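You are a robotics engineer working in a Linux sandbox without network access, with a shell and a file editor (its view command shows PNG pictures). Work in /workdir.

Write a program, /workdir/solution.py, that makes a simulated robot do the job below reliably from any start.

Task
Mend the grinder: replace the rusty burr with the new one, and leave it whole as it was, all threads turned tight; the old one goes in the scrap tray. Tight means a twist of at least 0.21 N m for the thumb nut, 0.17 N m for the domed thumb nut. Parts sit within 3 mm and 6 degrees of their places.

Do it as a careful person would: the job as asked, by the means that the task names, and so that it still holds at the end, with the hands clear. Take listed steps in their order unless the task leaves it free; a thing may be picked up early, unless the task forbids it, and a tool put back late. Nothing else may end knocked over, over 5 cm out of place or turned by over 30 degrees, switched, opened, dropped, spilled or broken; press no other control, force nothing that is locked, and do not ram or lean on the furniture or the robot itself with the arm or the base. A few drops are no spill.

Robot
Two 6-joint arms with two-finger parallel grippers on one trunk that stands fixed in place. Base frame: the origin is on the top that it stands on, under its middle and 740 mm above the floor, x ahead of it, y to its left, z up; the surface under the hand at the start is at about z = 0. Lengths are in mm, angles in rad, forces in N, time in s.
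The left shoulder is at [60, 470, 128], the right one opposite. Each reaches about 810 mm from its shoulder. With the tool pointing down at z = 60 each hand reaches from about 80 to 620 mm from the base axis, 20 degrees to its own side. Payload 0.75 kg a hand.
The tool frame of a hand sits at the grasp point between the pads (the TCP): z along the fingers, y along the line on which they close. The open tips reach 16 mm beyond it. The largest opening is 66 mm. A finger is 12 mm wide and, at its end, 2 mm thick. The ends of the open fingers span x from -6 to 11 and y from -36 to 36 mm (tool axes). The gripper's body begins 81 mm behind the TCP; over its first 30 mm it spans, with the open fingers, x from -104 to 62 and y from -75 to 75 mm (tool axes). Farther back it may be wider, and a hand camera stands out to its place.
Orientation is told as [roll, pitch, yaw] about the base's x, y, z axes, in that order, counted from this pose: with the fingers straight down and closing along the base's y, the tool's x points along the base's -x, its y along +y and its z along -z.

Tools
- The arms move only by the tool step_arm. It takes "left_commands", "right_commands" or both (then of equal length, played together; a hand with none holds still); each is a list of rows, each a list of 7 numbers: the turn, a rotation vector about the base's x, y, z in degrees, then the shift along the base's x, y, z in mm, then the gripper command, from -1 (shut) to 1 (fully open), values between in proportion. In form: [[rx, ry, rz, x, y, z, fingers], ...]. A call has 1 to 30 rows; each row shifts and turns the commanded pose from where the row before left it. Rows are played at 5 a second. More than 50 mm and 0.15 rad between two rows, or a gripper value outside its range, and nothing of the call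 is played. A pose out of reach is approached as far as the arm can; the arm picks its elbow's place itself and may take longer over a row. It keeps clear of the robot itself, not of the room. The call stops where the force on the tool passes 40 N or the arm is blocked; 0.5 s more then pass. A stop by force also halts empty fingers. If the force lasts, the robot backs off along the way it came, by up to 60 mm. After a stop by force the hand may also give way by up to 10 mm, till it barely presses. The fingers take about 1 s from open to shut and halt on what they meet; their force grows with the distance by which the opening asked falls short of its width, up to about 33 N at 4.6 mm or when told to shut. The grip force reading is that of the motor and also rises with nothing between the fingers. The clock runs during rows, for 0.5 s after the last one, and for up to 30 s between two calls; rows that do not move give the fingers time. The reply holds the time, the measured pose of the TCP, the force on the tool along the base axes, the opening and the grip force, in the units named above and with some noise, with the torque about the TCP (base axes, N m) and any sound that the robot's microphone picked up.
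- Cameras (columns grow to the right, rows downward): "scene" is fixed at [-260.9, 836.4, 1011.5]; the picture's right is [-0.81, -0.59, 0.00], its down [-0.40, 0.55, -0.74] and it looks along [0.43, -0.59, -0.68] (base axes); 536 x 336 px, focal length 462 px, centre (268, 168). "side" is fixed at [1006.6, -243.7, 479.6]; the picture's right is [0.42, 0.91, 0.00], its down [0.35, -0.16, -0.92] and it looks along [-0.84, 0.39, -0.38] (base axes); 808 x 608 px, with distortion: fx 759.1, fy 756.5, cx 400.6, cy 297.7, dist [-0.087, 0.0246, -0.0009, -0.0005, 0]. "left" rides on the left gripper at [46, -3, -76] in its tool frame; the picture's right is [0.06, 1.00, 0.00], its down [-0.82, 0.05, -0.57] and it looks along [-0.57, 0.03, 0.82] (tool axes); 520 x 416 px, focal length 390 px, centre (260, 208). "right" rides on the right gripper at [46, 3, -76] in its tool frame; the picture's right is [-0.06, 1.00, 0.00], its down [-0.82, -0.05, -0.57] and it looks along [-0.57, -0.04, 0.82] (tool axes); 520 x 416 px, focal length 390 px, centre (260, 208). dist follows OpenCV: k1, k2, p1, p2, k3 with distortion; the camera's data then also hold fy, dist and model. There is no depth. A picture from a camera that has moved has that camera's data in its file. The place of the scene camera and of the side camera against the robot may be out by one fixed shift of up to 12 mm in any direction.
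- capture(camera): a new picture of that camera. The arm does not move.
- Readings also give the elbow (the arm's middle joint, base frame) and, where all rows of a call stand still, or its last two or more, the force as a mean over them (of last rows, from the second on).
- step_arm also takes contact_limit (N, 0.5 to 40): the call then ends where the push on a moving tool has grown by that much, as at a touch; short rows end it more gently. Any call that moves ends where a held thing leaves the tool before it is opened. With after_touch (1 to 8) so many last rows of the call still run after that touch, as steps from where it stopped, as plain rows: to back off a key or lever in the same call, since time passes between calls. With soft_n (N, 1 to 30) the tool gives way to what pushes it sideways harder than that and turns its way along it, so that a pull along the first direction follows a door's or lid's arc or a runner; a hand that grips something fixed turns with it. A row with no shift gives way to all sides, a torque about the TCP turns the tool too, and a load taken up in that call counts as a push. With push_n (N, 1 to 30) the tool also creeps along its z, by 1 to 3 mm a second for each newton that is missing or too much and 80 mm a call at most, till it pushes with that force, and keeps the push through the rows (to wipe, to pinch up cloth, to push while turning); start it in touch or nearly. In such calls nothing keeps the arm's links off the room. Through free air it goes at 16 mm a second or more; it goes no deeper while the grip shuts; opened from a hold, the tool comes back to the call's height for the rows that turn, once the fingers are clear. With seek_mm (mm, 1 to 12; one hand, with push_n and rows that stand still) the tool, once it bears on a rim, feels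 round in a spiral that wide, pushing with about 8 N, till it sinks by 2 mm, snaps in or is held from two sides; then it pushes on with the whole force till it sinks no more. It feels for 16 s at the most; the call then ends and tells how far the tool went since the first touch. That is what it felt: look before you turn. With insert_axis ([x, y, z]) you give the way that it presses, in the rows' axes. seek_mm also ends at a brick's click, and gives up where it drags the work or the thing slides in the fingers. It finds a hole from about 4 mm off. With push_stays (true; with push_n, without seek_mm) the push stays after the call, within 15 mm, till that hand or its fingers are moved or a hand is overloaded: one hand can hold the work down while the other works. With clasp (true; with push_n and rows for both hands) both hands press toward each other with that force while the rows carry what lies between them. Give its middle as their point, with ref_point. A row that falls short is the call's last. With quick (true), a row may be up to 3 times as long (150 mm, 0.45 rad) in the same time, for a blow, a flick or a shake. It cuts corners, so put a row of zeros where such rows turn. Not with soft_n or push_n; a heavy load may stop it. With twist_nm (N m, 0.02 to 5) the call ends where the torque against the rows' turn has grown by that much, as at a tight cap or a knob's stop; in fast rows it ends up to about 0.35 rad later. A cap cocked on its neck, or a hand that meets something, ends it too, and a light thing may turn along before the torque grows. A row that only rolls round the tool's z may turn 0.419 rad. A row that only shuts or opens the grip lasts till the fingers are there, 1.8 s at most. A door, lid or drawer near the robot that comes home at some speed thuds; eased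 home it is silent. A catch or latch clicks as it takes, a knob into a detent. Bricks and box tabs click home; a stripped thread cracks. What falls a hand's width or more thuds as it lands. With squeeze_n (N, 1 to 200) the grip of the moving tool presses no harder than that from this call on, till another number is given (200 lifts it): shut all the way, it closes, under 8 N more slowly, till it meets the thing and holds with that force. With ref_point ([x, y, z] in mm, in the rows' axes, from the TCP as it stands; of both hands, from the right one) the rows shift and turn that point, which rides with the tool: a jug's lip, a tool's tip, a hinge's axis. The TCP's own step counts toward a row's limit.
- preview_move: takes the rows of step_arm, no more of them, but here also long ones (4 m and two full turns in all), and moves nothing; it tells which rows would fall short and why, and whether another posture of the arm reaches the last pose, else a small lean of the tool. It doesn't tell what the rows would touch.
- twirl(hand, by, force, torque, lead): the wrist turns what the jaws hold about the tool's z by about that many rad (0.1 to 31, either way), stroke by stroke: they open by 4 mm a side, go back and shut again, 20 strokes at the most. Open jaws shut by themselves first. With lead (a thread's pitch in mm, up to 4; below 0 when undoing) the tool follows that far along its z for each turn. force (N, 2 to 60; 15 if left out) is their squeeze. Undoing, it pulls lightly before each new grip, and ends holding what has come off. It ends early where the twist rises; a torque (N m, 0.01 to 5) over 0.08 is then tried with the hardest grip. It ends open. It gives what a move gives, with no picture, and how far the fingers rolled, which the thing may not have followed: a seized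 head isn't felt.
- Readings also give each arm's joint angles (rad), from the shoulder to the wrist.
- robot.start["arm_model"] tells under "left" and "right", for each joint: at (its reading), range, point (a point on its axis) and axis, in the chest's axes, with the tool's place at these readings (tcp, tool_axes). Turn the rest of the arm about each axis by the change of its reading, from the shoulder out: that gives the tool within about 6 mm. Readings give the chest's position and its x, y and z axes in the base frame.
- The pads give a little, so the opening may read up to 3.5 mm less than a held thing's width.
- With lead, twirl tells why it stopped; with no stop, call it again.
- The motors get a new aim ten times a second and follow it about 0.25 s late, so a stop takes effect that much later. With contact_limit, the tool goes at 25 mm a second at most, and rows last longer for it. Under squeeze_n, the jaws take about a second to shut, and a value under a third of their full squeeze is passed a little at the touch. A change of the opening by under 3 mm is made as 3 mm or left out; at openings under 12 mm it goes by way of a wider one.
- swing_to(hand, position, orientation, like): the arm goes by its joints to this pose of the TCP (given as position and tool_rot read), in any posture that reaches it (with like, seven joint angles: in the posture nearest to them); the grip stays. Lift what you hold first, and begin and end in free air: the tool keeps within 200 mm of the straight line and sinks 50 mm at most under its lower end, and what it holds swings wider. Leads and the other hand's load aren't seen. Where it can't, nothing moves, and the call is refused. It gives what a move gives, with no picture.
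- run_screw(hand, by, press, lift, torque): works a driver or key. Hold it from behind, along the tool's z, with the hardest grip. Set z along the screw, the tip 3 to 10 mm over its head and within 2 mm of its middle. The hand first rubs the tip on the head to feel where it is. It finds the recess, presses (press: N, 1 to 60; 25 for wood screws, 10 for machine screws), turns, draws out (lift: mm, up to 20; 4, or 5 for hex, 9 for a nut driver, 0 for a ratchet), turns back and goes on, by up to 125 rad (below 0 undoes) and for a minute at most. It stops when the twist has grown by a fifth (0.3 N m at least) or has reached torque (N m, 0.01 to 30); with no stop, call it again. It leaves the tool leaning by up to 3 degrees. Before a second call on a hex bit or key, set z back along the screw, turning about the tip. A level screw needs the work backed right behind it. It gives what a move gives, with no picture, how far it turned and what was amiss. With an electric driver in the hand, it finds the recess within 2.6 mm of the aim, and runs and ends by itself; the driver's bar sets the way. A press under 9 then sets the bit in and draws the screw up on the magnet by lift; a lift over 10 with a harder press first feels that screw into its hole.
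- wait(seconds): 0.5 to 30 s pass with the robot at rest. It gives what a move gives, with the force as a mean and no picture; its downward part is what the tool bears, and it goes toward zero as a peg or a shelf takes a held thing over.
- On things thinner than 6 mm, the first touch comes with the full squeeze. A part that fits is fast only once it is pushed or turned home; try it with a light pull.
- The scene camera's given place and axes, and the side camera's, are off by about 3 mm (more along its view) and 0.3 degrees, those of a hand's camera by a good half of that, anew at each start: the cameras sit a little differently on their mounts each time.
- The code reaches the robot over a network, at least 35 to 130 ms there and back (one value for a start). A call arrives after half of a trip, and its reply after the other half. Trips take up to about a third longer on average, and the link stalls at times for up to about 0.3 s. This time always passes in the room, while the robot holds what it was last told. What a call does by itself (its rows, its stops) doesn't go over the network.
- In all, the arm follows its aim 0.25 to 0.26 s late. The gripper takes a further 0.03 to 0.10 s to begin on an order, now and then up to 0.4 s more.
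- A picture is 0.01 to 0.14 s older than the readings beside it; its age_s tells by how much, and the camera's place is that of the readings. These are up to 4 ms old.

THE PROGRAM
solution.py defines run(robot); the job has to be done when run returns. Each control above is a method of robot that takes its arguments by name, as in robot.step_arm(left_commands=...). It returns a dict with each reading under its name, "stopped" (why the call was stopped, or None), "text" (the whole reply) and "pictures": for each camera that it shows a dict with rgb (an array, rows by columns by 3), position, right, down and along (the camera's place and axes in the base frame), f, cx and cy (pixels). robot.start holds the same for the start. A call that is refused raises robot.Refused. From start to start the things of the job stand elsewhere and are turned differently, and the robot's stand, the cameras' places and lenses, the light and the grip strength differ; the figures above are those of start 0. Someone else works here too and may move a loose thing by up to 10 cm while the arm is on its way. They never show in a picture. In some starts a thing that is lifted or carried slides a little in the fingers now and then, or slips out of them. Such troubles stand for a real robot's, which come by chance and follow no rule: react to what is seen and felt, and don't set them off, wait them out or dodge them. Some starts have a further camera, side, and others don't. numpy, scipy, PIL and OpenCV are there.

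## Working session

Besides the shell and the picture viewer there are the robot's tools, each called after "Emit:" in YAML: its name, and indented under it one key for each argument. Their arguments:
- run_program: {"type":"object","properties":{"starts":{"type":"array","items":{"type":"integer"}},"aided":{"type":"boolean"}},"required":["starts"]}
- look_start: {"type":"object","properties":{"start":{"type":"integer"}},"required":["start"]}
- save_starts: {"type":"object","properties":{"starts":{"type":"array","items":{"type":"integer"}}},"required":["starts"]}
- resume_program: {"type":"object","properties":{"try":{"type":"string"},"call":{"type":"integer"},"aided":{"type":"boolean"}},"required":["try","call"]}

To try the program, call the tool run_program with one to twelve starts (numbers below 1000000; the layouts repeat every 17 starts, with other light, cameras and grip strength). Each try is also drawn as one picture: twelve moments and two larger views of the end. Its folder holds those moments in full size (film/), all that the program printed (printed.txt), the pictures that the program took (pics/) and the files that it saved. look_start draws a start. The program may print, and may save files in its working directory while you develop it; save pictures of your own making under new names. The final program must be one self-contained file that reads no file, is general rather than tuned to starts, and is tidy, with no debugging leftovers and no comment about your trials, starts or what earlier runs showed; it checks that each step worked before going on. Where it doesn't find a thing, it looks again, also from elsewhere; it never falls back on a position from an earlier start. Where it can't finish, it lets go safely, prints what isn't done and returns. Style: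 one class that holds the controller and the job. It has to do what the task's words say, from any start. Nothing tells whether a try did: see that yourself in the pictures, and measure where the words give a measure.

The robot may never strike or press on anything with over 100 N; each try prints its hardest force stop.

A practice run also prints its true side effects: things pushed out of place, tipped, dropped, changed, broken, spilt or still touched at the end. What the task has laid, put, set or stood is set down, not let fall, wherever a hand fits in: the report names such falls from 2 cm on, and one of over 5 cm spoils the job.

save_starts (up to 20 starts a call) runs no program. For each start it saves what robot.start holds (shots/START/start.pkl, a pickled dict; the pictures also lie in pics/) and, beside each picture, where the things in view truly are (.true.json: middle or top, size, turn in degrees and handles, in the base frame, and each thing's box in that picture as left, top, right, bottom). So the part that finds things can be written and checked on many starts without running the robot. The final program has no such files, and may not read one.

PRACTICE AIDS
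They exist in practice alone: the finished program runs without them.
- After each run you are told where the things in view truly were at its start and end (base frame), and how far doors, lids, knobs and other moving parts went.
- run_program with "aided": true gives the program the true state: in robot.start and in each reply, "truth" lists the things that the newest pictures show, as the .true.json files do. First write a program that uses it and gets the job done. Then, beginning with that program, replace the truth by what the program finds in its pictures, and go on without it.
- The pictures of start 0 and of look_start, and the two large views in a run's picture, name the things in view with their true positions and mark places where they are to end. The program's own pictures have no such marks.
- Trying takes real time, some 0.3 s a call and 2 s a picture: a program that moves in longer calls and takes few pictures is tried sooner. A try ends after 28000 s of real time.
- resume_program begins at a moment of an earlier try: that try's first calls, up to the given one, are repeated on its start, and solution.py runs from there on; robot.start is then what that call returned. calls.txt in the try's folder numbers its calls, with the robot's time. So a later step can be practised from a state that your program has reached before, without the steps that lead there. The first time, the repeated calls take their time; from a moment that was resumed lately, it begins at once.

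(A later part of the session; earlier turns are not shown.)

```bash
cd /workdir && cat dev/dbg.py dev/fake.py dev/driver_full.py dev/ed.py l.sh e.sh m.sh; ls dev runs
```

```text
import sys,pickle,os,time,glob,traceback,shutil
for k in ('OMP_NUM_THREADS','OPENBLAS_NUM_THREADS','MKL_NUM_THREADS'): os.environ[k]='1'
sys.path.insert(0,'/workdir')
from core import *
import core
cv2.setNumThreads(1)
np.set_printoptions(precision=2,suppress=True,linewidth=200)
TRUE={'body':'spice grinder body','new burr':'new burr','rusty burr':'rusty burr','ring':'grinding ring','hopper':'grinder hopper','crank':'grinder crank','first nut':'thumb nut','second nut':'thumb nut','domed nut':'domed thumb nut','tray':'scrap tray','board':'grey work board'}
def overlay(job,view,names=None,s=1.5,gamma=0.65):
    im=cv2.resize((255*(view.rgb[:,:,::-1]/255.)**gamma).astype(np.uint8),None,fx=s,fy=s,interpolation=cv2.INTER_CUBIC)
    names=names or job.known()
    if not names: return im
    seen=job.edges_in(view,names)
    if len(seen.points):
        off,st=crossings(view,seen,4); hit=(st*np.exp(-off**2/2)).sum(1)>0.25
        for p,k in zip(seen.pixels,hit): cv2.circle(im,tuple(int(round(a*16)) for a in (p+.5)*s-.5),13,(0,255,0) if k else (0,0,255),-1,cv2.LINE_AA,4)
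    return im
def snapshot(job):
    return dict(reply={k:v for k,v in job.reply.items() if k not in('pictures','text','arm_model')},things={n:(t.on,t.pose.copy(),t.known) for n,t in job.things.items()},cov=job.covariance.astype(np.float32))
def f1(v): return '['+' '.join('%.1f'%a for a in v)+']'
class Spy:
    def __init__(s,robot): s.r=robot; s.calls=0; s.truth=None; s.start=robot.start; s.Refused=robot.Refused; s.wait=0
    def call(s,name,**k):
        t=time.time(); s.calls+=1
        try: r=getattr(s.r,name)(**k)
        finally: s.wait+=time.time()-t
        if r.get('truth'): s.truth=r['truth']
        return r
    def step_arm(s,**k): s.last=k; return s.call('step_arm',**k)
    def capture(s,**k): return s.call('capture',**k)
class Halt(BaseException): pass
def brief(a):
    if isinstance(a,np.ndarray): return f1(a[:3,3]) if a.shape==(4,4) else f1(a) if a.ndim==1 else '..'
    if isinstance(a,float): return '%.2f'%a
    if isinstance(a,(str,int,bool,type(None))): return str(a)
    if isinstance(a,tuple): return '('+','.join(map(brief,a))+')'
    return '_'
def traced(name):
    def f(s,*a,**k):
        s.log('> %s(%s)'%(name,', '.join(map(brief,a)))); s.depth+=1
        try: r=getattr(GrinderRepair,name)(s,*a,**k)
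        except Setback as e:
            s.flush()
            if not hasattr(e,'told'): e.told=1; s.log('!! SETBACK %s'%e)
            raise
        finally: s.depth-=1
        if r is not None and not isinstance(r,Record): s.log('< %s = %s'%(name,brief(r)))
        return r
    return f
class Dev(GrinderRepair):
    limit=4500; until=None; most_setbacks=12
    def __init__(s,robot):
        s.n=0; s.depth=0; s.view=None; s.out=open('log.txt','w',buffering=1); s.t0=time.time(); s.done=0; s.setbacks=0
        for d in 'os': os.makedirs(d,exist_ok=True)
        shutil.copy('/workdir/core.py','core_used.py')
        robot=Spy(robot)
        if robot.start['clock']>1:
            key='%.1f_%.1f'%(robot.start['clock'],robot.start['left_position'][0]+robot.start['right_position'][1])
            p=sorted(glob.glob('/workdir/runs/*/ckpt_*_%s.pkl'%key))[0]; c=pickle.load(open(p,'rb'))
            super().__init__(Record(start=c['start'])); s.robot=robot; s.reply=robot.start; robot.start=c['start']; robot.calls=c['calls']
            for n,(on,pose,known) in c['things'].items(): t=s.things[n]; t.on,t.pose,t.known=on,pose,known
            s.covariance=c['cov'].astype(float)
            for h in HANDS: s.arms[h].__dict__.update(c['arms'][h].__dict__)
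            s.__dict__.update(c['more']); s.resumed=True; print('resumed',p)
        else: super().__init__(robot); s.resumed=False
        pickle.dump(dict(robot.start),open('s/start.pkl','wb'))
    def log(s,t): s.out.write('%6.1f %s%s\n'%(s.reply['clock'],' '*s.depth,t))
    def find_fingers(s,hand):
        if not s.resumed: super().find_fingers(hand)
    def as_view(s,hand,picture):
        s.flush()
        v=super().as_view(hand,picture); s.n+=1; v.n=s.n; v.rec=dict(n=s.n,hand=hand,picture=picture,before=snapshot(s),truth=s.robot.truth); s.view=v; v.depth=s.depth; return v
    def errors(s,v):
        out=[]
        for n,tn in TRUE.items():
            T=[t for t in v.rec['truth'] or () if t['name']==tn]
            if T and s.things[n].known and len(v.hits.get(n,()))>8 and (n=='body' or s.things[n].on!='body' or n==getattr(s,'focus',0) ) and n!='board':
                m=s.middle(n); t=min(T,key=lambda t:np.linalg.norm(t['centre']-m)); e=m-t['centre']
                if n=='body': e=s.where(n)[:3,3]-np.r_[t['centre'][:2],90]
                if n in('body',getattr(s,'focus',0)) or np.linalg.norm(e)>3:
                    per=s.things[n].shape.period
                    out.append('%s%s'%(n,f1(e))+(' y%.1f'%np.degrees(wrap(yaw_of(s.where(n))-np.radians(t['yaw']),per)) if per else '')+(' t%.0f/%.0f'%(np.degrees(tilt_of(s.where(n))),t.get('tilt',0)) if n!='body' else ''))
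        return '  ERR '+'; '.join(out) if out else ''
    def flush(s):
        v,s.view=s.view,None
        if v is None: return
        v.rec['after']=snapshot(s); pickle.dump(v.rec,open('s/%03d.pkl'%v.n,'wb'))
        im=overlay(s,v); cv2.putText(im,'%d %s t=%.0f'%(v.n,v.hand,s.reply['clock']),(5,18),0,0.6,(0,255,255),1); cv2.imwrite('o/%03d.jpg'%v.n,im,[1,90])
        e=gap(frame(),s.things[v.hand].pose)
        s.log('#%d %s arm%s%s '%(v.n,v.hand[0],f1(e[:3]),f1(np.degrees(e[3:])))+' '.join('%s:%d/%.2f'%(k.replace(' ','_'),len(a),support(v,k)) for k,a in v.hits.items() if len(a))+s.errors(v))
    def play(s,hand,poses=(),opening=None,rest=0,**k):
        s.flush()
        if s.reply['clock']>s.limit: raise Halt('time')
        try: return super().play(hand,poses,opening,rest,**k)
        finally:
            r=s.reply; w=s.where(hand)
            extra=[l[:150] for l in r['text'].split('\n') if l and not l.startswith(('left','right','chest','clock','stops so far'))]
            s.log('. %s%d %s y%.0f l%.0f F%s T%.2f w%.1f%s %s'%(hand[0],len(poses)+rest,f1(w[:3,3]),np.degrees(yaw_of(w)),180-np.degrees(tilt_of(w)),f1(r[hand+'_force']),r[hand+'_wrist_torque'][2],r[hand+'_grip_width'],' '+str({a:round(float(b),2) for a,b in k.items()}) if k else '',extra or ''))
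    def match(s,view,name,poses,reach):
        t=time.process_time(); r=super().match(view,name,poses,reach)
        s.log('match %s n=%d reach %d %.1fs: '%(name,len(poses),reach,time.process_time()-t)+' '.join('%.2f%s'%(g.score,f1(carry(g.pose,s.things[name].shape.middle))) for g in r[:3])); return r
    def plan(s,name,target):
        t=time.process_time(); r=super().plan(name,target)
        if r: w=s.where(name)@r[1]; s.log('plan %s %.1fs: %s yaw %.0f lean %.0f'%(name,time.process_time()-t,r[0],np.degrees(yaw_of(w)),180-np.degrees(tilt_of(w))))
        else: s.log('plan %s %.1fs: none'%(name,time.process_time()-t))
        return r
    def steps(s): return super().steps()[s.done:s.until]
    def recover(s):
        s.setbacks+=1
        if s.setbacks>s.most_setbacks: raise Halt('setbacks')
        return traced('recover')(s)
    def attempt(s,text,step,*a):
        s.flush(); s.focus=a[0] if a else None
        if s.robot.calls:
            if not text.startswith('withdraw'): s.play('left',rest=1) if not s.arms['left'].idle else s.play('right',rest=1) if not s.arms['right'].idle else None
            key='%.1f_%.1f'%(s.reply['clock'],s.reply['left_position'][0]+s.reply['right_position'][1])
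            more={k:v for k,v in s.__dict__.items() if k in('keep_off','tightened','handled','done','n') or k in getattr(s,'KEEP',())}
            pickle.dump(dict(snapshot(s),start=dict(s.robot.start),arms=s.arms,more=more,calls=s.robot.calls),open('ckpt_%02d_%s.pkl'%(s.done,key),'wb'))
        s.log('==== step %d call %d wall %.0f cpu %.0f: %s'%(s.done,s.robot.calls,time.time()-s.t0,time.process_time(),text))
        r=super().attempt(text,step,*a); s.done+=1
        return r
    def go(s):
        try: s.run()
        except Halt as e: print('HALT',e)
        except Exception: t=traceback.format_exc(); s.log(t); print('CRASH step',s.done,t[-500:])
        finally:
            s.flush(); t='END steps %d clock %.0f calls %d pics %d wall %.0f cpu %.0f'%(s.done,s.reply['clock'],s.robot.calls,s.n,time.time()-s.t0,time.process_time()); s.log(t); print(t)
for n in 'search examine view_of find_grinder find_board follow forget go_home travel approach take lift sink let_go set_down bring insert stroke_range unscrew screw_on tighten back_off put_away lower_away settle bed_down'.split():
    if hasattr(GrinderRepair,n): setattr(Dev,n,traced(n))
# kinematic stand-in, to shake down planning and the flow of the job
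import sys,json; sys.path.insert(0,'/workdir/dev')
from dbg import *
class Rf(Exception): pass
class Robot:
    Refused=Rf
    def __init__(s,n): s.start=pickle.load(open('/workdir/shots/%d/start.pkl'%n,'rb'))
    def step_arm(s,**k):
        j=s.j; h=[h for h in HANDS if h+'_commands' in k][0]; rows=np.array(k[h+'_commands']); r=dict(j.reply); r.pop('pictures',0)
        assert len(rows)<=30 and np.linalg.norm(rows[:,3:6],axis=1).max()<=50, ('row',np.linalg.norm(rows[:,3:6],axis=1).max())
        aim=j.arms[h].aim; r['stopped']=None; name=j.focus
        for row in rows:
            t=np.radians(row[:3]); roll=np.linalg.norm(np.cross(t,aim[:3,2]))<1e-3
            assert np.linalg.norm(t)<=(0.419 if roll else 0.15),('turn',t)
            aim=nudged(aim,np.r_[row[3:6],t]); p=nudged(aim,-gap(aim,j.aim_for(h,aim)))
            j.reply=r
            q=j.joint_angles(h,p); a=np.zeros(7); a[JOINTS]=q; r[h+'_joint angles']=a
            if np.linalg.norm(gap(j.forward(h,q)[0],p)[:3])>8: j.log('IK MISS %s'%f1(gap(j.forward(h,q)[0],p)))
            cloud=j.obstacles(name); d=distance_to_hand(carry(inverse(p),cloud),r[h+'_grip_width'],r[h+'_grip_width']).min()
            if d<0: j.log('HIT %.1f %s'%(d,f1(p[:3,3])))
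            if j.held(h) and not j.on_pin(name):
                pp=p@j.things[name].pose; d=distance_to(j.things[name].shape.solids,carry(inverse(pp),cloud)).min()
                if d<0 and apart(pp[:3,3],j.seat(name)[:3,3])>2: j.log('HIT load %.1f %s'%(d,f1(p[:3,3])))
        r[h+'_position']=p[:3,3]; r[h+'_tool_rot']=Rotation.from_matrix(p[:3,:3]@TOOL_DOWN.T).as_euler('xyz')
        r[h+'_grip_width']=(rows[-1,6]+1)*33 or PARTS[name].shape.width; r['clock']+=len(rows)*.2+.7; r[h+'_force']=[0,0,4]; r[h+'_wrist_torque']=[0,0,0]; r['text']=''
        if j.held(h):
            pts=carry(j.where(name),j.things[name].shape.cloud); z=pts[:,2].min()
            if j.on_pin(name): pen=(6 if PARTS[name].tight else 0)-j.above_seat(name)
            else: pen=12+4*j.in_tray(name)-z
            if pen>0.3: r[h+'_force']=[0,0,20]; r[h+'_position']=p[:3,3]+pen*UP; j.arms[h].slack*=0
        elif name in PARTS and PARTS[name].tight and j.done>7 and j.above_seat(name)<.2 and rows[-1,6]==-1:
            r[h+'_wrist_torque']=[0,0,.4]
            if 'twist_nm' in k: r['stopped']='torque'
        return r
class Fake(Dev):
    def dead_band(s,hand): return np.zeros(6)
    def look(s,hand,*w): s.looks+=1; return Record(hits={})
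    def find_fingers(s,h): pass
    def survey(s):
        tr={t['name']:t for t in s.truth}
        g=tr['spice grinder body']; b=tr['grey work board']; t=tr['scrap tray']; n=tr['new burr']
        s.enter('body',None,upright(*g['centre'][:2],LID_TOP,np.radians(g['yaw'])),spread())
        s.enter('board',None,upright(*b['centre'][:2],BOARD_TOP,np.radians(b['yaw'])),spread())
        s.enter('tray',None,upright(*t['centre'][:2],BOARD_TOP,np.radians(t['yaw'])),spread())
        R=frame(turn((0,-np.radians(n['tilt']),0)))
        s.enter('new burr',None,frame(place=n['centre'])@R@frame(place=(0,0,-13)),spread())
        for n in ('rusty burr',*ABOVE_THE_BURR): s.enter(n,'body',PARTS[n].seat,spread())
        s.keep_off=[carry(s.where('new burr'),SHAPES['peg'].cloud)]
        for spot,d,side in ((s.middle('hopper'),260,0),(s.middle('new burr'),200,.9),(s.middle('tray'),250,-.9)): assert s.view_of(spot,d,side)
    def search(s,name,around,*a,**k):
        s.things[name].known=True; p=s.where(name)
        s.things[name].pose=upright(*p[:2,3],12,yaw_of(p)); return True
for n in map(int,sys.argv[1:]):
    d='/tmp/fake/%d'%n; os.makedirs(d,exist_ok=True); os.chdir(d)
    r=Robot(n); j=Fake(r); r.j=j; j.looks=0; j.most_setbacks=3; j.truth={t['name']:t for f in glob.glob('/workdir/shots/%d/pics/*.true.json'%n) for t in (lambda a:a if isinstance(a,list) else a['things'])(json.load(open(f)))}.values()
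    print('---',n); j.go(); print('looks',j.looks,'hits',open('log.txt').read().count('HIT'),'ik',open('log.txt').read().count('IK MISS'))
import sys; sys.path.insert(0,'/workdir/dev')
from dbg import *
def run(robot):
    Dev.limit=2000; Dev.most_setbacks=3
    Dev(robot).go()
def sub(f,a,b,n=1):
    f='/workdir/'+f; s=open(f).read(); assert s.count(a)>=1,(f,a); assert n==0 or s.count(a)==1,('many',f,a); open(f,'w').write(s.replace(a,b))
def between(f,a,b,new):
    f='/workdir/'+f; s=open(f).read(); i=s.index(a); k=s.index(b,i+1) if b else len(s); open(f,'w').write(s[:i]+new+s[k:])
#!/bin/bash
# l.sh run [from to] : log without plain moves
f=$(ls -d /workdir/runs/$1 | tail -1)/log.txt
awk -v a=${2:-0} -v b=${3:-99999} '$1+0>=a && $1+0<=b' $f | grep -vE "${X:-^ *[0-9.]+ +(\. |> travel|> go_home|> settle|> view_of|> forget|> bed_down)}" | cut -c1-${W:-200}
#!/bin/bash
# e.sh run from to : moves and errors, compact
X="${X:-> travel|> go_home|> forget|> bed_down|> settle|stroke_range|> view_of}" W=900 /workdir/l.sh "$@" | sed -E 's/ +/ /g; s/ arm\[[^]]*\]\[[^]]*\]//; s/ (board|tray|peg):[0-9]+\/[0-9.]+//g; s/\{.squeeze_n.: ([0-9]+)[.0-9]*\}/sq\1/' | if [ -n "$K" ]; then python3 -c "
import sys,re
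k='$K'.split(',')
for l in sys.stdin:
    l=re.sub(r' ([a-z_]+):\d+/[\d.]+',lambda m:m.group(0) if m.group(1) in k else '',l.rstrip())
    if 'ERR' in l:
        a,b=l.split('ERR'); l=a+'E'+';'.join(x for x in b.split(';') if x.split('[')[0].strip().replace(' ','_') in k)
    print(l)"; else cat; fi | cut -c1-${C:-160}
#!/bin/bash
# m.sh run cols scale n n n
cd /workdir; python3 - "$@" <<'P'
import sys,glob,cv2,numpy as np
d=sorted(glob.glob('runs/%s*'%sys.argv[1]))[-1]; c=int(sys.argv[2]); s=float(sys.argv[3])
ims=[cv2.resize(cv2.imread('%s/o/%03d.jpg'%(d,int(n))),None,fx=s,fy=s,interpolation=cv2.INTER_AREA) for n in sys.argv[4:]]
while len(ims)%c: ims.append(ims[0]*0)
cv2.imwrite('v/a.png',np.vstack([np.hstack(ims[r:r+c]) for r in range(0,len(ims),c)]))
P
dev:
P.json
__pycache__
armerr.py
ba0.py
ba1.py
ba2.py
ba3.py
dbg.py
driver_full.py
ed.py
fake.py
fr.py
fr2.py
fr3.py
fr4.py
kin.py
mounts.pkl
off.py
raw.py
shapefit.py
sweep.pkl
vis.py

runs:
002_start5
003_start5
004_start1
004_start13
004_start9
005_start13
006_start5
007_start13
007_start2
007_start5
007_start7
008_start0
008_start1
008_start13
008_start2
008_start5
008_start7
009_start11
009_start13
009_start2
009_start5
009_start7
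010_start0
010_start1
010_start10
010_start11
010_start13
010_start14
010_start15
010_start2
010_start4
010_start5
010_start6
010_start9
011_start0
011_start1
011_start11
011_start13
011_start2
011_start5
012_start0
012_start1
012_start13
012_start7
013_start0
013_start13
013_start2
```

```bash
cd /workdir && cat solution.py; cat dev/off.py
```

```text
import sys; sys.path.insert(0,'/workdir/dev')
from dbg import *
def run(robot):
    j=GrinderRepair(robot); L=[]; rng=np.random.default_rng(1)
    tr={t['name']:t for t in robot.start['truth']}; which={340:5,370:13,354:7,343:2,303:0,397:1}[int(tr['spice grinder body']['centre'][0])]
    h,P={13:('left',(250,-20,150)),7:('left',(240,-20,190)),2:('right',(330,-60,130)),0:('left',(350,190,60))}[which]
    o='left' if h=='right' else 'right'
    def down(x,y,z,yaw): return frame(turn(yaw*UP)@TOOL_DOWN,(x,y,z))
    j.move(o,down(300,-380 if o=='right' else 400,300,0))
    az=j.azimuth(h,P); A=j.arms[h]
    def log(tag): L.append((tag,A.aim.copy(),{k:v for k,v in j.reply.items() if k.startswith(h) or k=='clock'})); pickle.dump((h,robot.start,L),open('log.pkl','wb'))
    j.move(h,j.within_reach(h,down(*P[:2],250,az)),j.within_reach(h,down(*P,az))); log('start')
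    base=A.aim.copy(); J=j.jacobian(h); band=j.dead_band(h)
    s=np.array([1,-1,1,-1,-1,0]); d=J@(s*band); print(which,d[:3],np.degrees(d[3:]))
    def target(): return nudged(base,np.r_[rng.uniform(-4,4,3),rng.uniform(-.008,.008,3)])
    V={'a':[3,-2,1,0],'b':[2.8,-2.8,2.1,-1.4,.7,0],'c':[2,-2,1.7,-1.3,.8,0],'d':[1.5,1.5,-1.1,-1.1,.7,.7,0],'e':[1.2,-2.4,2.2,-1.9,1.6,-1.2,0]}
    for name,w in V.items():
        for k in range(12):
            t=target(); j.play(h,[t]+[nudged(t,a*d) for a in w]); log(name)
    for k in (1.5,2,2.5,3):
        for sg in (1,-1):
            j.play(h,[base]+[nudged(base,a*d) for a in V['b']]); log('pre%s'%(k*sg))
            j.play(h,[nudged(base,sg*k*d),base]); log('pulse%s'%(k*sg))
    if which in (0,2):
        w=V['b']; t=base.copy(); j.play(h,opening=0,rest=1,squeeze_n=10)
        t[2,3]=12+17+8+14; j.play(h,j.path(h,A.aim,t,15)+[nudged(t,a*d) for a in w]); log('top')
        for k in range(11):
            t=raised(t,-2.5); j.play(h,[nudged(t,a*d) for a in w]); log('down%d'%k)
        j.play(h,[raised(t,30)])
import sys,glob; sys.path.insert(0,'/workdir/dev')
from dbg import *
def folder(run): return sorted(glob.glob('/workdir/runs/%s'%run) or glob.glob('/workdir/runs/%s*'%run))[-1]
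def record(run,n): return pickle.load(open(folder(run)+'/s/%03d.pkl'%n,'rb'))
def restore(run,n,when='after',cls=GrinderRepair):
    st=pickle.load(open(folder(run)+'/s/start.pkl','rb')); r=record(run,n); snap=r[when]
    j=cls(Record(start=st)); j.reply=snap['reply']
    for name,(on,pose,known) in snap['things'].items():
        t=j.things[name]; t.on,t.pose,t.known=on,pose.copy(),known
    j.covariance=snap['cov'].astype(float)
    v=j.as_view(r['hand'],r['picture']); v.truth=r['truth']
    return j,v
def ray(j,v,uv,name):
    cam=inverse(j.where(name))@j.where(v.hand+' camera')
    return cam[:3,3],cam[:3,:3]@np.r_[(np.array(uv,float)-v.centre)/v.f,1]
def on_plane(j,v,uv,name,z):
    e,d=ray(j,v,uv,name); return e+d*(z-e[2])/d[2]
def zoom(j,v,names,centre,half,s):
    c=project(v,j.where(v.hand+' camera'),centre); x0,y0=np.clip(np.round(c-half).astype(int),0,v.size-2*np.array(half)*np.ones(2,int))
    hx,hy=np.array(half)*np.ones(2,int)
    im=cv2.resize((255*(v.rgb[y0:y0+2*hy,x0:x0+2*hx,::-1]/255.)**.65).astype(np.uint8),None,fx=s,fy=s,interpolation=cv2.INTER_CUBIC)
    if names:
        seen=j.edges_in(v,names,spacing=3.5)
        for p in seen.pixels: cv2.circle(im,tuple(int(round(a*16)) for a in (p-(x0,y0)+.5)*s-.5),14,(0,255,0),-1,cv2.LINE_AA,4)
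    cv2.putText(im,'%d,%d'%(x0,y0),(4,16),0,.5,(0,255,255),1)
    return im
def sheet(ims,c):
    H=max(i.shape[0] for i in ims); W=max(i.shape[1] for i in ims)
    ims=[np.pad(i,((0,H-i.shape[0]),(0,W-i.shape[1]),(0,0))) for i in ims]
    while len(ims)%c: ims.append(ims[0]*0)
    cv2.imwrite('/workdir/v/a.png',np.vstack([np.hstack(ims[r:r+c]) for r in range(0,len(ims),c)]))
```

```bash
cd /workdir && grep -h "END steps" runs/011*/log.txt; grep -h "< stroke_range" runs/011*/log.txt | awk '{print $5}' | tr '\n' ' '; echo; grep -h "==== step" runs/011_start13/log.txt | cut -c1-120; grep -c twist_nm runs/*/log.txt | grep -v ":0"; grep -l "twist_nm" old/* dev/* 2>/dev/null; ls old
```

```text
 685.1 END steps 5 clock 685 calls 420 pics 77 wall 1227 cpu 48
 718.0 END steps 2 clock 718 calls 338 pics 117 wall 881 cpu 72
1486.9 END steps 10 clock 1487 calls 1192 pics 235 wall 4653 cpu 90
1782.4 END steps 11 clock 1782 calls 1443 pics 283 wall 4116 cpu 142
 984.1 END steps 3 clock 984 calls 592 pics 146 wall 1378 cpu 82
1538.3 END steps 11 clock 1538 calls 1260 pics 267 wall 3274 cpu 94
(-2.75,2.75) (-0.39,1.53) (-1.53,0.31) (-1.53,0.31) (-1.44,0.39) (-2.75,2.75) (-2.75,2.75) (-2.75,2.75) (-2.75,2.75) (-0.57,1.27) (-1.44,2.14) (-1.53,0.39) (-2.75,2.75) (-1.62,0.04) (-2.05,-0.13) (-2.75,2.75) (-2.75,2.75) (-2.14,-0.39) (-0.04,2.75) (-2.75,2.75) (-1.53,0.13) (-1.79,0.13) (-2.75,1.09) 
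   0.0 ==== step 0 call 0 wall 0 cpu 0: find the things
  81.5 ==== step 1 call 38 wall 104 cpu 18: take off the domed nut
 207.4 ==== step 2 call 116 wall 358 cpu 23: take off the crank
 307.3 ==== step 3 call 168 wall 493 cpu 36: take off the second nut
 561.1 ==== step 4 call 355 wall 998 cpu 40: take off the first nut
 729.9 ==== step 5 call 463 wall 1385 cpu 44: take off the hopper
 772.7 ==== step 6 call 501 wall 1453 cpu 47: take off the ring
 815.3 ==== step 7 call 538 wall 1519 cpu 49: put the rusty burr in the tray
 967.7 ==== step 8 call 661 wall 1776 cpu 58: put on the new burr
1079.4 ==== step 9 call 770 wall 2004 cpu 63: put on the ring
1556.7 ==== step 10 call 1218 wall 3597 cpu 129: put on the hopper
1741.4 ==== step 11 call 1406 wall 3984 cpu 138: put on the first nut
dev/fake.py
core.py
dbg.py
off.py
p1_geom.py
p2_shapes.py
p3_models.py
p4_pics.py
p5_arm.py
p6_see.py
solution.py
```

```bash
cd /workdir && grep -n "screw_on" runs/011_start13/log.txt | head; grep -h -i "torque" runs/*/calls.txt 2>/dev/null | head -5; head -c 600 runs/011_start13/calls.txt; ls runs/007_start13 runs/009_start2 | head -40
```

```text
2291:1779.1 > screw_on(left, first nut)
1 3.0 s step_arm
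2 7.0 s step_arm
3 7.1 s capture
4 20.5 s step_arm
5 23.1 s step_arm
6 23.2 s capture
7 28.3 s step_arm
8 28.4 s capture
9 35.1 s step_arm
10 35.2 s capture
11 39.8 s step_arm
12 39.9 s capture
13 43.5 s step_arm
14 43.6 s capture
15 46.1 s step_arm
16 46.2 s capture
17 48.8 s step_arm
18 48.9 s capture
19 50.8 s step_arm
20 50.9 s capture
21 53.0 s step_arm
22 53.1 s capture
23 55.5 s step_arm
24 55.5 s capture
25 59.6 s step_arm
26 59.7 s capture
27 62.5 s step_arm
28 62.6 s capture
29 65.8 s step_arm
30 68.0 s step_arm
31 68.1 s capture
32 70.6 s step_arm
33 70.6 s capture
runs/007_start13:
calls.txt
film
film.png
o
printed.txt
shots.pkl
solution.py

runs/009_start2:
calls.txt
film
film.png
o
pics
printed.txt
shots.pkl
solution.py
```

```bash
cd /workdir && K=body,first_nut C=170 ./e.sh 011_start13 1741 1790 | tail -50; grep -l twist_nm runs/*/solution.py; 
```

```text
1745.9 match body n=1 reach 4 0.0s: 0.55[377.7 187.9 92.0]
1745.9 match body n=11 reach 64 0.1s: 0.65[378.2 188.9 92.0] 0.48[374.2 188.5 92.0] 0.46[381.6 188.3 92.0]
1745.9 #276 l body:57/0.43 first_nut:110/0.80 E body[1.8 -5.4 -0.0] y-2.2; first nut[0.9 -3.1 -0.9] t2/0
1747.7 . l4 [263.4 320.8 51.0] y-29 l2 F[0.1 -0.5 5.7] T0.03 w37.0
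1748.7 . l2 [261.6 319.5 49.1] y-29 l2 F[-4.4 5.4 0.0] T0.03 w37.0
1748.7 #277 l body:54/0.42 first_nut:126/0.78 E body[2.1 -5.7 -0.0] y-2.0; first nut[0.9 -3.1 -0.9] t2/0
1750.1 . l3 [263.2 318.4 35.6] y-29 l2 F[1.5 -0.6 5.3] T0.04 w37.0
1751.1 . l2 [262.8 318.5 35.2] y-28 l2 F[6.0 -4.2 0.3] T-0.09 w37.0
1751.1 #278 l body:43/0.45 first_nut:140/0.75 E body[2.3 -5.8 -0.0] y-1.9; first nut[1.0 -3.1 -1.0] t1/0
1752.2 . l1 [262.9 318.5 35.0] y-29 l2 F[1.0 -1.9 1.8] T-0.03 w37.0
1753.2 . l1 [263.0 318.3 34.9] y-28 l2 F[1.8 -1.1 2.2] T-0.03 w27.0 sq200
1753.2 > lift(left, first nut)
1754.8 . l5 [262.9 318.0 43.6] y-28 l1 F[0.2 0.9 -8.5] T-0.03 w26.8
1756.4 . l5 [262.4 317.7 56.6] y-29 l2 F[0.5 1.9 -7.6] T0.01 w26.8
1756.4 > follow(_, body)
1756.4 match body n=1 reach 4 0.0s: 0.51[375.6 189.8 92.0]
1756.4 match body n=11 reach 64 0.1s: 0.61[379.2 189.2 92.0] 0.51[375.6 189.8 92.0] 0.36[371.6 189.4 92.0]
1756.4 < bring = left
1756.4 > insert(left, first nut)
1756.4 #279 l body:54/0.38 first_nut:121/0.49 E body[2.4 -6.0 -0.0] y-0.9; first nut[-0.3 -2.2 6.8] t5/1
1759.7 . l11 [386.8 246.5 157.0] y-55 l4 F[-6.7 4.4 -0.5] T0.07 w26.8
1759.7 #280 l body:156/0.91 first_nut:114/0.53 E body[0.8 -6.0 -0.0] y-0.0; first nut[2.1 -5.9 5.9] t1/5
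1761.0 . l2 [389.5 246.6 151.9] y-54 l4 F[1.9 -2.4 13.1] T0.00 w25.0
1762.0 . l2 [389.3 246.6 152.0] y-54 l4 F[12.5 -7.9 6.6] T-0.05 w25.0
1763.1 . l2 [389.2 246.5 151.9] y-54 l4 F[9.9 -6.6 8.4] T-0.06 w25.0
1764.0 . l2 [389.3 246.7 151.9] y-54 l4 F[3.8 -2.5 8.9] T-0.03 w25.0
1765.0 . l2 [389.2 246.7 151.9] y-54 l4 F[2.0 0.0 2.4] T-0.04 w25.0
1766.0 . l2 [389.0 246.9 151.9] y-54 l4 F[7.5 -6.0 2.1] T-0.02 w25.0
1766.0 > follow(_, first nut)
1766.0 match first nut n=1 reach 4 0.3s: 0.14[386.5 250.4 134.7]
1766.0 match first nut n=9 reach 64 0.1s: 0.49[385.2 251.9 134.7] 0.37[385.5 251.6 134.7] 0.37[385.4 250.9 134.7]
1766.0 #281 l body:149/0.86 first_nut:101/0.76 E body[0.6 -5.8 -0.0] y0.1; first nut[0.7 -4.9 2.7] t11/0
1768.2 . l3 [389.6 244.7 150.5] y-53 l16 F[-6.2 6.4 -1.9] T-0.07 w25.0
1769.2 . l2 [389.6 244.6 150.4] y-53 l16 F[6.6 -3.2 -0.7] T0.07 w25.0
1770.2 . l2 [389.9 244.3 150.5] y-53 l15 F[2.1 0.0 -1.6] T0.07 w25.0
1771.2 . l2 [390.0 244.3 150.6] y-53 l15 F[0.2 1.0 -0.6] T0.01 w25.0
1772.2 . l2 [390.3 244.2 151.0] y-53 l15 F[-7.2 9.1 -5.5] T0.00 w25.0
1773.2 . l2 [391.5 244.2 151.5] y-53 l15 F[-5.9 7.2 -5.5] T0.03 w25.0
1773.2 > sink(left, _, 3.50)
1773.2 #282 l body:130/0.90 first_nut:102/0.62 E body[-0.2 -5.8 -0.0] y0.1; first nut[-0.1 -5.8 3.0] t1/1
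1774.9 . l4 [391.6 244.3 151.7] y-53 l14 F[6.6 -2.8 3.1] T0.04 w25.0
1776.3 . l4 [391.7 244.5 150.8] y-54 l14 F[0.0 2.3 4.7] T-0.06 w25.0
1777.7 . l4 [391.6 244.5 150.8] y-53 l14 F[4.3 1.0 10.2] T-0.04 w25.0
1779.1 . l4 [391.5 244.5 150.7] y-53 l14 F[5.8 0.4 11.7] T0.00 w25.0
1779.1 < sink = False
1779.1 > screw_on(left, first nut)
1779.1 #283 l body:126/0.89 first_nut:101/0.75 E body[-0.7 -5.8 -0.0] y0.9; first nut[-0.4 -6.1 2.4] t1/0
1782.4 . l9 [390.3 236.3 154.0] y-139 l12 F[-4.2 3.4 -1.4] T-0.02 w0.0 ['stopped in row 9 (left hand): the held thing left the tool; the commanded pose is now the measure
1782.4 !! SETBACK stopped in row 9 (left hand): the held thing left the tool; the commanded pose is now the measured one
1782.4 END steps 11 clock 1782 calls 1443 pics 283 wall 4116 cpu 142
runs/007_start13/solution.py
runs/007_start2/solution.py
runs/007_start5/solution.py
runs/007_start7/solution.py
```

```bash
cd /workdir && grep -n -B12 -A14 twist_nm runs/007_start13/solution.py | cut -c1-190 | head -70; for s in 13 2; do echo == $s; grep -n -i -A3 "torque" runs/007_start$s/printed.txt | cut -c1-220 | head -40; done
```

```text
36-def take(j,h,name,tn,z):
37-    j.play(h,[],opening=0,rest=1,squeeze_n=7); print(' shut',brief(j,h))
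38-    j.hand_over(name,h,spread(.5,2,1,1))
39-    if lift(j,h,32) or j.reply[h+'_grip_width']<15: raise SystemExit('not free')
40-    j.play(h,[],rest=1,squeeze_n=18); j.look(h); print(truth(j,h,tn)); return z
41-def rethread(j,h,name,tn,c,z,y0,span,wide,every):
42-    j.go(h,down(*c[:2],z+8,y0+span),height=2); j.look(h); print(truth(j,h,tn))
43-    for k in range(8):
44-        lift(j,h,-3,rest=1)
45-        if j.reply[h+'_force'][2]>10 and j.where(h)[2,3]<z+2: break
46-    print(truth(j,h,tn)); z=j.where(h)[2,3]
47-    for i in range(40):
48:        r=roll(j,h,-span,0,first=1,squeeze_n=18,twist_nm=0.15); print(' in',i,'%.2f'%((i+1)*span/6.28),brief(j,h))
49-        if r: break
50-        if i==0: j.hand_over(name,'body',spread(.3,1,0,0))
51-        roll(j,h,span,wide,first=1)
52-        if i%every==every-1 or i==0:
53-            t=truth(j,h,tn); print(t)
54-            if t[0][2]>3: raise SystemExit('tilted')
55-            j.settle(h,down(*c[:2],t[0][0][2]+(9.5 if 'dome' in tn else 15),y0+span),0.6,1.5,3)
56-    print(truth(j,h,tn))
57-    j.play(h,[],opening=wide,rest=1); j.go(h,down(*j.where(h)[:3,3],y0+span/2+.5),level=1,height=2); j.play(h,[],opening=0,rest=1,squeeze_n=200); print(' shut',brief(j,h))
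58-    for k in range(10):
59-        roll(j,h,-0.04,rest=2); print('  tight',brief(j,h),truth(j,h,tn) if k%3==0 else '')
60-        if 'crack' in j.reply['text']: print(j.reply['text'])
61-    j.play(h,[],opening=wide,rest=1); print(truth(j,h,tn),truth(j,h,'spice grinder body'))
62-def park(j,h,name,tn,xy,yaw,z,wide,top):
== 13
== 2
```

```bash
cd /workdir && sed -n 1,35p runs/007_start13/solution.py | cut -c1-200; sed -n 62,100p runs/007_start13/solution.py | cut -c1-200; grep -E "^ in|tight|shut" runs/007_start13/printed.txt | cut -c1-150 | head -50
```

```text
import sys; sys.path.insert(0,'/workdir/dev')
from dbg import *
import time
def run(robot):
    j=Dev(robot); j.verbose=False; t0=time.time(); print('wall',t0)
    try: go(j,robot)
    finally: j.save(); print('wall',time.time(),time.time()-t0)
def brief(j,h):
    r=j.reply
    return 't=%.0f tcp %s F %s Tz %.3f w %.1f gf %.1f roll %.3f'%(r['clock'],j.where(h)[:3,3].round(1),np.round(r[h+'_force'],0),r[h+'_wrist_torque'][2],r[h+'_grip_width'],r[h+'_gripper_force'],r[h+'_
def truth(j,h,n):
    T=[t for t in j.robot.capture(camera=h).get('truth',[]) if t['name']==n]
    T.sort(key=lambda t:np.linalg.norm(t['centre'][:2]-j.where(h)[:2,3]))
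    return [(t['centre'],t['yaw'],t['tilt']) for t in T[:1]]
def roll(j,h,by,opening=None,step=0.41,first=0,**k):
    a=j.arms[h].aim; n=int(abs(by)/step)+1
    return j.play(h,[a]*first+[a@upright(0,0,0,-by*s/n) for s in range(1,n+1)],opening,**k)
def lift(j,h,d,**k):
    a=j.arms[h].aim; n=int(abs(d)/4)+1; r=j.play(h,[shifted(a,UP*i*d/n) for i in range(1,n+1)],**k); print(' lifted',d,brief(j,h)); return r
def onto(j,h,c,z,y0,span,wide):
    j.go(h,down(*c[:2],z+45,y0+span/2),opening=wide,level=2,height=4); j.look(h)
    j.go(h,down(*c[:2],z+22,y0),opening=wide,level=.6,height=3); j.look(h)
    j.go(h,down(*c[:2],z,y0))
def unscrew(j,h,name,tn,c,z,y0,span,wide,turns,every):
    onto(j,h,c,z,y0,span,wide); z0=z; last=None
    for i in range(int(turns*6.28/span)+1):
        roll(j,h,span,0,first=1,squeeze_n=30 if i==0 else 18); print(' turned',i,'%.2f'%((i+1)*span/6.28),brief(j,h))
        roll(j,h,-span,wide,first=1)
        if i%every==every-1:
            t=truth(j,h,tn); print(t)
            if t[0][2]>1 or (last is not None and t[0][0][2]==last and span*every>6.3) : print('END?'); break
            last=t[0][0][2]; z=z0+t[0][0][2]-(176 if 'dome' in tn else 122); j.things[name].pose[2,3]=PARTS[name][1][2]+z-z0
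            j.settle(h,down(*c[:2],z,y0),0.6,1.5,3)
    j.look(h)
    return take(j,h,name,tn,z)
def park(j,h,name,tn,xy,yaw,z,wide,top):
    p=j.where(h); j.move(h,down(*p[:2,3],top,yaw_of(p)),down(*xy,top,yaw),down(*xy,z+25,yaw),pace=40); j.look(h)
    j.move(h,down(*xy,z+6,yaw),pace=5); print(truth(j,h,tn))
    for k in range(7):
        lift(j,h,-3,rest=1)
        if j.reply[h+'_force'][2]>11: break
    j.hand_over(name,None,spread(1,1,0,2)); j.things[name].pose=upright(*j.where(name)[:2,3],12,yaw_of(j.where(name)))
    j.play(h,[],opening=wide,rest=1); j.look(h); lift(j,h,45); j.look(h); print(tn,truth(j,h,tn))
    for dy,zz in ((1.5,z+35),(-1.5,z+70)):
        j.move(h,down(*xy,zz,yaw+dy),opening=66); j.look(h)
    j.move(h,down(*xy,235,yaw))
def grab(j,h,name,tn,c,z,yaw,wide,up):
    j.move(h,down(*c[:2],235,yaw+.5),opening=66); j.look(h)
    j.go(h,down(*c[:2],205,yaw),opening=wide,level=1,height=4); j.look(h)
    j.go(h,down(*c[:2],z+25,yaw),level=.6,height=3); j.look(h)
    j.go(h,down(*c[:2],z,yaw)); j.look(h); print(tn,truth(j,h,tn))
    j.play(h,[],opening=0,rest=1,squeeze_n=15); print(' shut',brief(j,h)); j.hand_over(name,h,spread(.5,1,1,1))
    z0=z
    while z<z0+up:
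        z+=15 if z==z0 else 30
        r=j.move(h,down(*c[:2],z+6,yaw),pace=4); print(' up',brief(j,h)); v=j.look(h); t=truth(j,h,tn); print(t)
        if r or v.support['body'].share<0.4: raise SystemExit('stuck')
def twirl(j,h,**k):
    r=j.reply=j.robot.twirl(hand=h,**k); print('twirl',k,[l for l in r['text'].split('\n') if not l.startswith(('left_','right_','chest'))],brief(j,h)); j.forget_aim(h); return r
def go(j,robot):
    tr=j.from_truth(); which={340:5,370:13,354:7,343:2}[int(tr['spice grinder body']['centre'][0])]
    for h in HANDS: j.find_fingers(h)
    j.move('right',down(300,-330,300,0))
    h='left'; B=j.where('body'); c=B[:3,3]; az=j.azimuth(h,c); by=yaw_of(B)
    j.move(h,down(*(c[:2]-30*heading(az)[:2]),270,az)); j.look(h,50)
    j.move(h,down(*c[:2],230,az+0.8)); j.look(h)
    j.move(h,down(*c[:2],230,az-0.8)); j.look(h)
    if which==13:
        z=unscrew(j,h,'domed nut','domed thumb nut',c,185.5,az-2.7,5.4,34,10,1)
        rethread(j,h,'domed nut','domed thumb nut',c,z,az-2.7,5.4,34,1)
    if which==7:
        n='first nut'; p=j.where(n)[:3,3]
        z=unscrew(j,h,n,'thumb nut',p,138,by-0.9,1.8,37,11,2)
        rethread(j,h,n,'thumb nut',p,z,by-0.9,1.8,37,2)
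 shut t=136 tcp [368.  168.1 196.7] F [ 1. -0.  2.] Tz 0.030 w 0.0 gf 13.3 roll -2.688
```

```bash
cd /workdir && for s in 7 2 5; do echo == $s; cut -c1-130 runs/007_start$s/printed.txt | grep -vE "^ turned" | tail -42; done | head -100; grep -l "tight" runs/00[2-9]*/printed.txt runs/010*/printed.txt
```

```text
== 7
[([344.0, 167.0, 127.0], -65.0, 0)]
 in 6 2.01 t=312 tcp [344.7 170.2 142.5] F [-5.  5. -3.] Tz 0.080 w 25.3 gf 16.3 roll -1.508
 in 7 2.29 t=316 tcp [343.9 169.7 139.6] F [-4.  4. -8.] Tz 0.110 w 25.3 gf 15.7 roll -1.501
[([344.0, 167.0, 127.0], 115.0, 0)]
 in 8 2.58 t=324 tcp [340.5 169.4 144.9] F [ -5.   6. -13.] Tz 0.080 w 25.3 gf 16.2 roll -1.487
 in 9 2.87 t=328 tcp [338.  167.5 145.4] F [-8.  6. -9.] Tz 0.070 w 25.3 gf 15.6 roll -1.492
[([340.0, 168.0, 126.0], -64.0, 0)]
 in 10 3.15 t=337 tcp [337.8 167.6 142. ] F [-14.   7.  -1.] Tz 0.080 w 26.5 gf 15.6 roll -1.496
 in 11 3.44 t=341 tcp [336.1 165.2 139. ] F [-14.   8.  -3.] Tz 0.070 w 25.5 gf 16.1 roll -1.489
[([341.0, 168.0, 126.0], 118.0, 0)]
 in 12 3.73 t=349 tcp [339.3 168.  144.6] F [ -7.   6. -12.] Tz 0.060 w 25.3 gf 15.5 roll -1.494
 in 13 4.01 t=353 tcp [338.8 167.7 145.7] F [-10.   8. -11.] Tz 0.070 w 25.3 gf 16.0 roll -1.492
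[([342.0, 169.0, 125.0], -64.0, 0)]
 in 14 4.30 t=361 tcp [339.3 167.8 141.2] F [-12.  11.   0.] Tz 0.100 w 26.9 gf 15.8 roll -1.492
 in 15 4.59 t=366 tcp [338.1 166.9 138.6] F [-14.   8.  -2.] Tz 0.120 w 27.5 gf 16.3 roll -1.501
[([342.0, 169.0, 125.0], 93.0, 0)]
 in 16 4.87 t=374 tcp [339.8 168.6 141.8] F [-10.   7. -10.] Tz 0.060 w 25.3 gf 16.6 roll -1.503
 in 17 5.16 t=378 tcp [340.1 168.4 141.7] F [-8.  5. -9.] Tz 0.070 w 25.5 gf 15.4 roll -1.491
[([343.0, 170.0, 124.0], -109.0, 0)]
 in 18 5.45 t=386 tcp [340.5 168.6 141.2] F [-11.   9. -10.] Tz 0.080 w 25.5 gf 15.8 roll -1.506
 in 19 5.73 t=390 tcp [340.1 168.6 142.4] F [-12.   9.  -8.] Tz 0.090 w 25.3 gf 15.7 roll -1.506
[([344.0, 170.0, 124.0], 71.0, 0)]
 in 20 6.02 t=398 tcp [342.3 170.7 139.6] F [-8. 11. -2.] Tz 0.040 w 26.9 gf 15.5 roll -1.489
 in 21 6.31 t=402 tcp [340.4 167.9 139.1] F [-10.  10.  -3.] Tz 0.060 w 27.4 gf 16.0 roll -1.489
[([344.0, 170.0, 123.0], -135.0, 0)]
 in 22 6.59 t=409 tcp [339.9 168.3 137.8] F [-10.   6.  -8.] Tz 0.100 w 25.5 gf 16.4 roll -1.477
     STOP stopped in row 6 (left hand): the torque grew by the amount asked; the commanded pose is now the measured one [-2.3, 1.7
 in 23 6.88 t=413 tcp [342.2 170.9 136.4] F [-2.  2.  0.] Tz -0.080 w 25.7 gf 16.4 roll -1.400
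[([344.0, 170.0, 122.0], 34.0, 0)]
 shut t=422 tcp [342.8 171.4 137.9] F [ 5. -5. -2.] Tz 0.020 w 26.9 gf 32.8 roll -0.108
  tight t=423 tcp [342.8 171.4 137.9] F [ 4. -3. -2.] Tz 0.310 w 26.9 gf 32.9 roll -0.131 [([344.0, 170.0, 122.0], 33.0, 0)]
  tight t=424 tcp [342.8 171.4 137.9] F [ 5. -5. -1.] Tz 0.340 w 26.9 gf 32.9 roll -0.162 
  tight t=426 tcp [342.9 171.3 138. ] F [ 2. -2. -1.] Tz 0.340 w 26.9 gf 32.9 roll -0.201 
  tight t=427 tcp [343.1 171.1 138.1] F [ 4. -4.  0.] Tz 0.260 w 26.9 gf 33.0 roll -0.248 [([344.0, 170.0, 122.0], 31.0, 0)]
  tight t=428 tcp [343.3 170.8 138. ] F [ 5. -4.  0.] Tz 0.280 w 26.9 gf 33.1 roll -0.288 
  tight t=429 tcp [343.4 170.6 138.1] F [ 5. -5.  1.] Tz 0.210 w 26.9 gf 33.4 roll -0.339 
  tight t=430 tcp [343.3 170.2 138.2] F [ 7. -6. -0.] Tz 0.170 w 26.7 gf 32.8 roll -0.374 [([344.0, 170.0, 122.0], 30.0, 0)]
  tight t=432 tcp [343.3 170.1 138.3] F [ 2. -3. -3.] Tz 0.170 w 26.5 gf 33.2 roll -0.422 
  tight t=433 tcp [343.2 170.1 138.4] F [ 3. -2. -1.] Tz 0.130 w 26.2 gf 32.9 roll -0.468 
  tight t=434 tcp [343.2 170.  138.6] F [ 9. -9. -0.] Tz 0.020 w 26.0 gf 32.8 roll -0.511 [([344.0, 170.0, 122.0], 30.0, 0)]
[([344.0, 170.0, 122.0], 30.0, 0)] [([355.0, 107.0, 92.0], -80.0, 0)]
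wall 1798655649.2750297 794.85280418396
== 2
wall 1798654854.4147658
  #3 t=4 l  tcp [324.5 134.  270.6] err [-1.4  2.4 -0.9] [ 0.8  0.7 -0.3] body:117/0.88 board:160/0.99 hopper:144/0.82 first nut:4
  #4 t=6 l  tcp [342.6 107.3 234.1] err [-1.5  2.5 -0.7] [ 0.9  0.7 -0.2] body:114/0.83 board:54/0.85 hopper:130/0.86 first nut:45
  #5 t=10 l  tcp [341.6 105.9 231.7] err [-1.8  2.8  0.4] [ 0.7  0.9 -0.5] body:108/0.99 board:267/1.00 hopper:136/0.96 second nut
  #6 t=15 l  tcp [387.5 150.5 182.1] err [-1.5  2.6  0.1] [ 0.6  0.6 -0.5] body:82/0.53 board:92/0.97 hopper:74/0.71 first nut:62/
  #7 t=19 l  tcp [386.8 150.4 158.3] err [-1.1  2.6 -0.4] [ 0.5  0.6 -0.7] body:109/0.63 board:93/0.97 hopper:63/0.69 first nut:72
twirl {'by': -31, 'lead': -1, 'force': 15} ['clock: 107.3', 'fingers rolled: -2.374', 'strokes: 4', 'stopped: the grip shut on not
[([387.0, 150.0, 123.0], -3.0, 0)]
  #8 t=107 l  tcp [387.7 154.9 159.3] err [-1.4  3.2  0.5] [ 0.5  1.  -0.7] body:38/0.71 board:44/1.00 hopper:95/0.76 first nut:36
wall 1798655036.8503306 182.43556547164917
== 5
wall 1798654854.3318393
  #3 t=5 l  tcp [315.5 120.7 274. ] err [-2.9 -1.5  2.5] [-3.3 -0.2 -0.4] body:135/0.97 board:184/1.00 hopper:129/0.85 first nut:3
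  #4 t=8 l  tcp [338.4  94.8 228.8] err [-2.4 -1.3  1.4] [-3.3 -0.3 -0.1] body:74/0.96 board:68/1.00 hopper:182/0.78 first nut:47/
  #5 t=11 l  tcp [339.4  95.7 230.7] err [-2.9 -0.7  1.7] [-3.5 -0.1 -0.1] body:118/0.95 board:256/1.00 hopper:127/0.95 second nut
  #6 t=17 l  tcp [339.3  91.7 229.8] err [-3.1 -0.8  1.7] [-3.3 -0.1 -0.1] body:110/0.98 board:112/1.00 hopper:121/0.91
  #7 t=29 l  tcp [340.4  90.3 209.1] err [-2.3 -1.   1.3] [-3.6  0.2  0. ] body:71/0.91 board:48/1.00 hopper:157/0.77 first nut:23
twirl {'by': -31, 'lead': -1, 'force': 15} ['clock: 159.6', 'fingers rolled: -4.974', 'strokes: 6'] t=160 tcp [339.3  93.7 188.8] 
[([340.0, 92.0, 182.0], -71.0, 0)]
twirl {'by': -31, 'lead': -1, 'force': 15} ['clock: 190.4', 'fingers rolled: -0.052', 'strokes: 3', 'stopped: the arm has no room 
[([340.0, 92.0, 182.0], -70.0, 0)]
 shut t=192 tcp [338.7  95.  187.5] F [-4.  1. -0.] Tz 0.080 w 24.6 gf 6.8 roll 3.060
     STOP stopped in row 9 (left hand): the held thing left the tool; the commanded pose is now the measured one [1.5, -1.8, 1.4] 
 lifted 32 t=195 tcp [338.7  96.2 217.2] F [ 2. -2.  1.] Tz -0.020 w 0.0 gf 11.5 roll 3.060
wall 1798655149.6221879 295.29034948349
not free
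runs/007_start7/printed.txt
```

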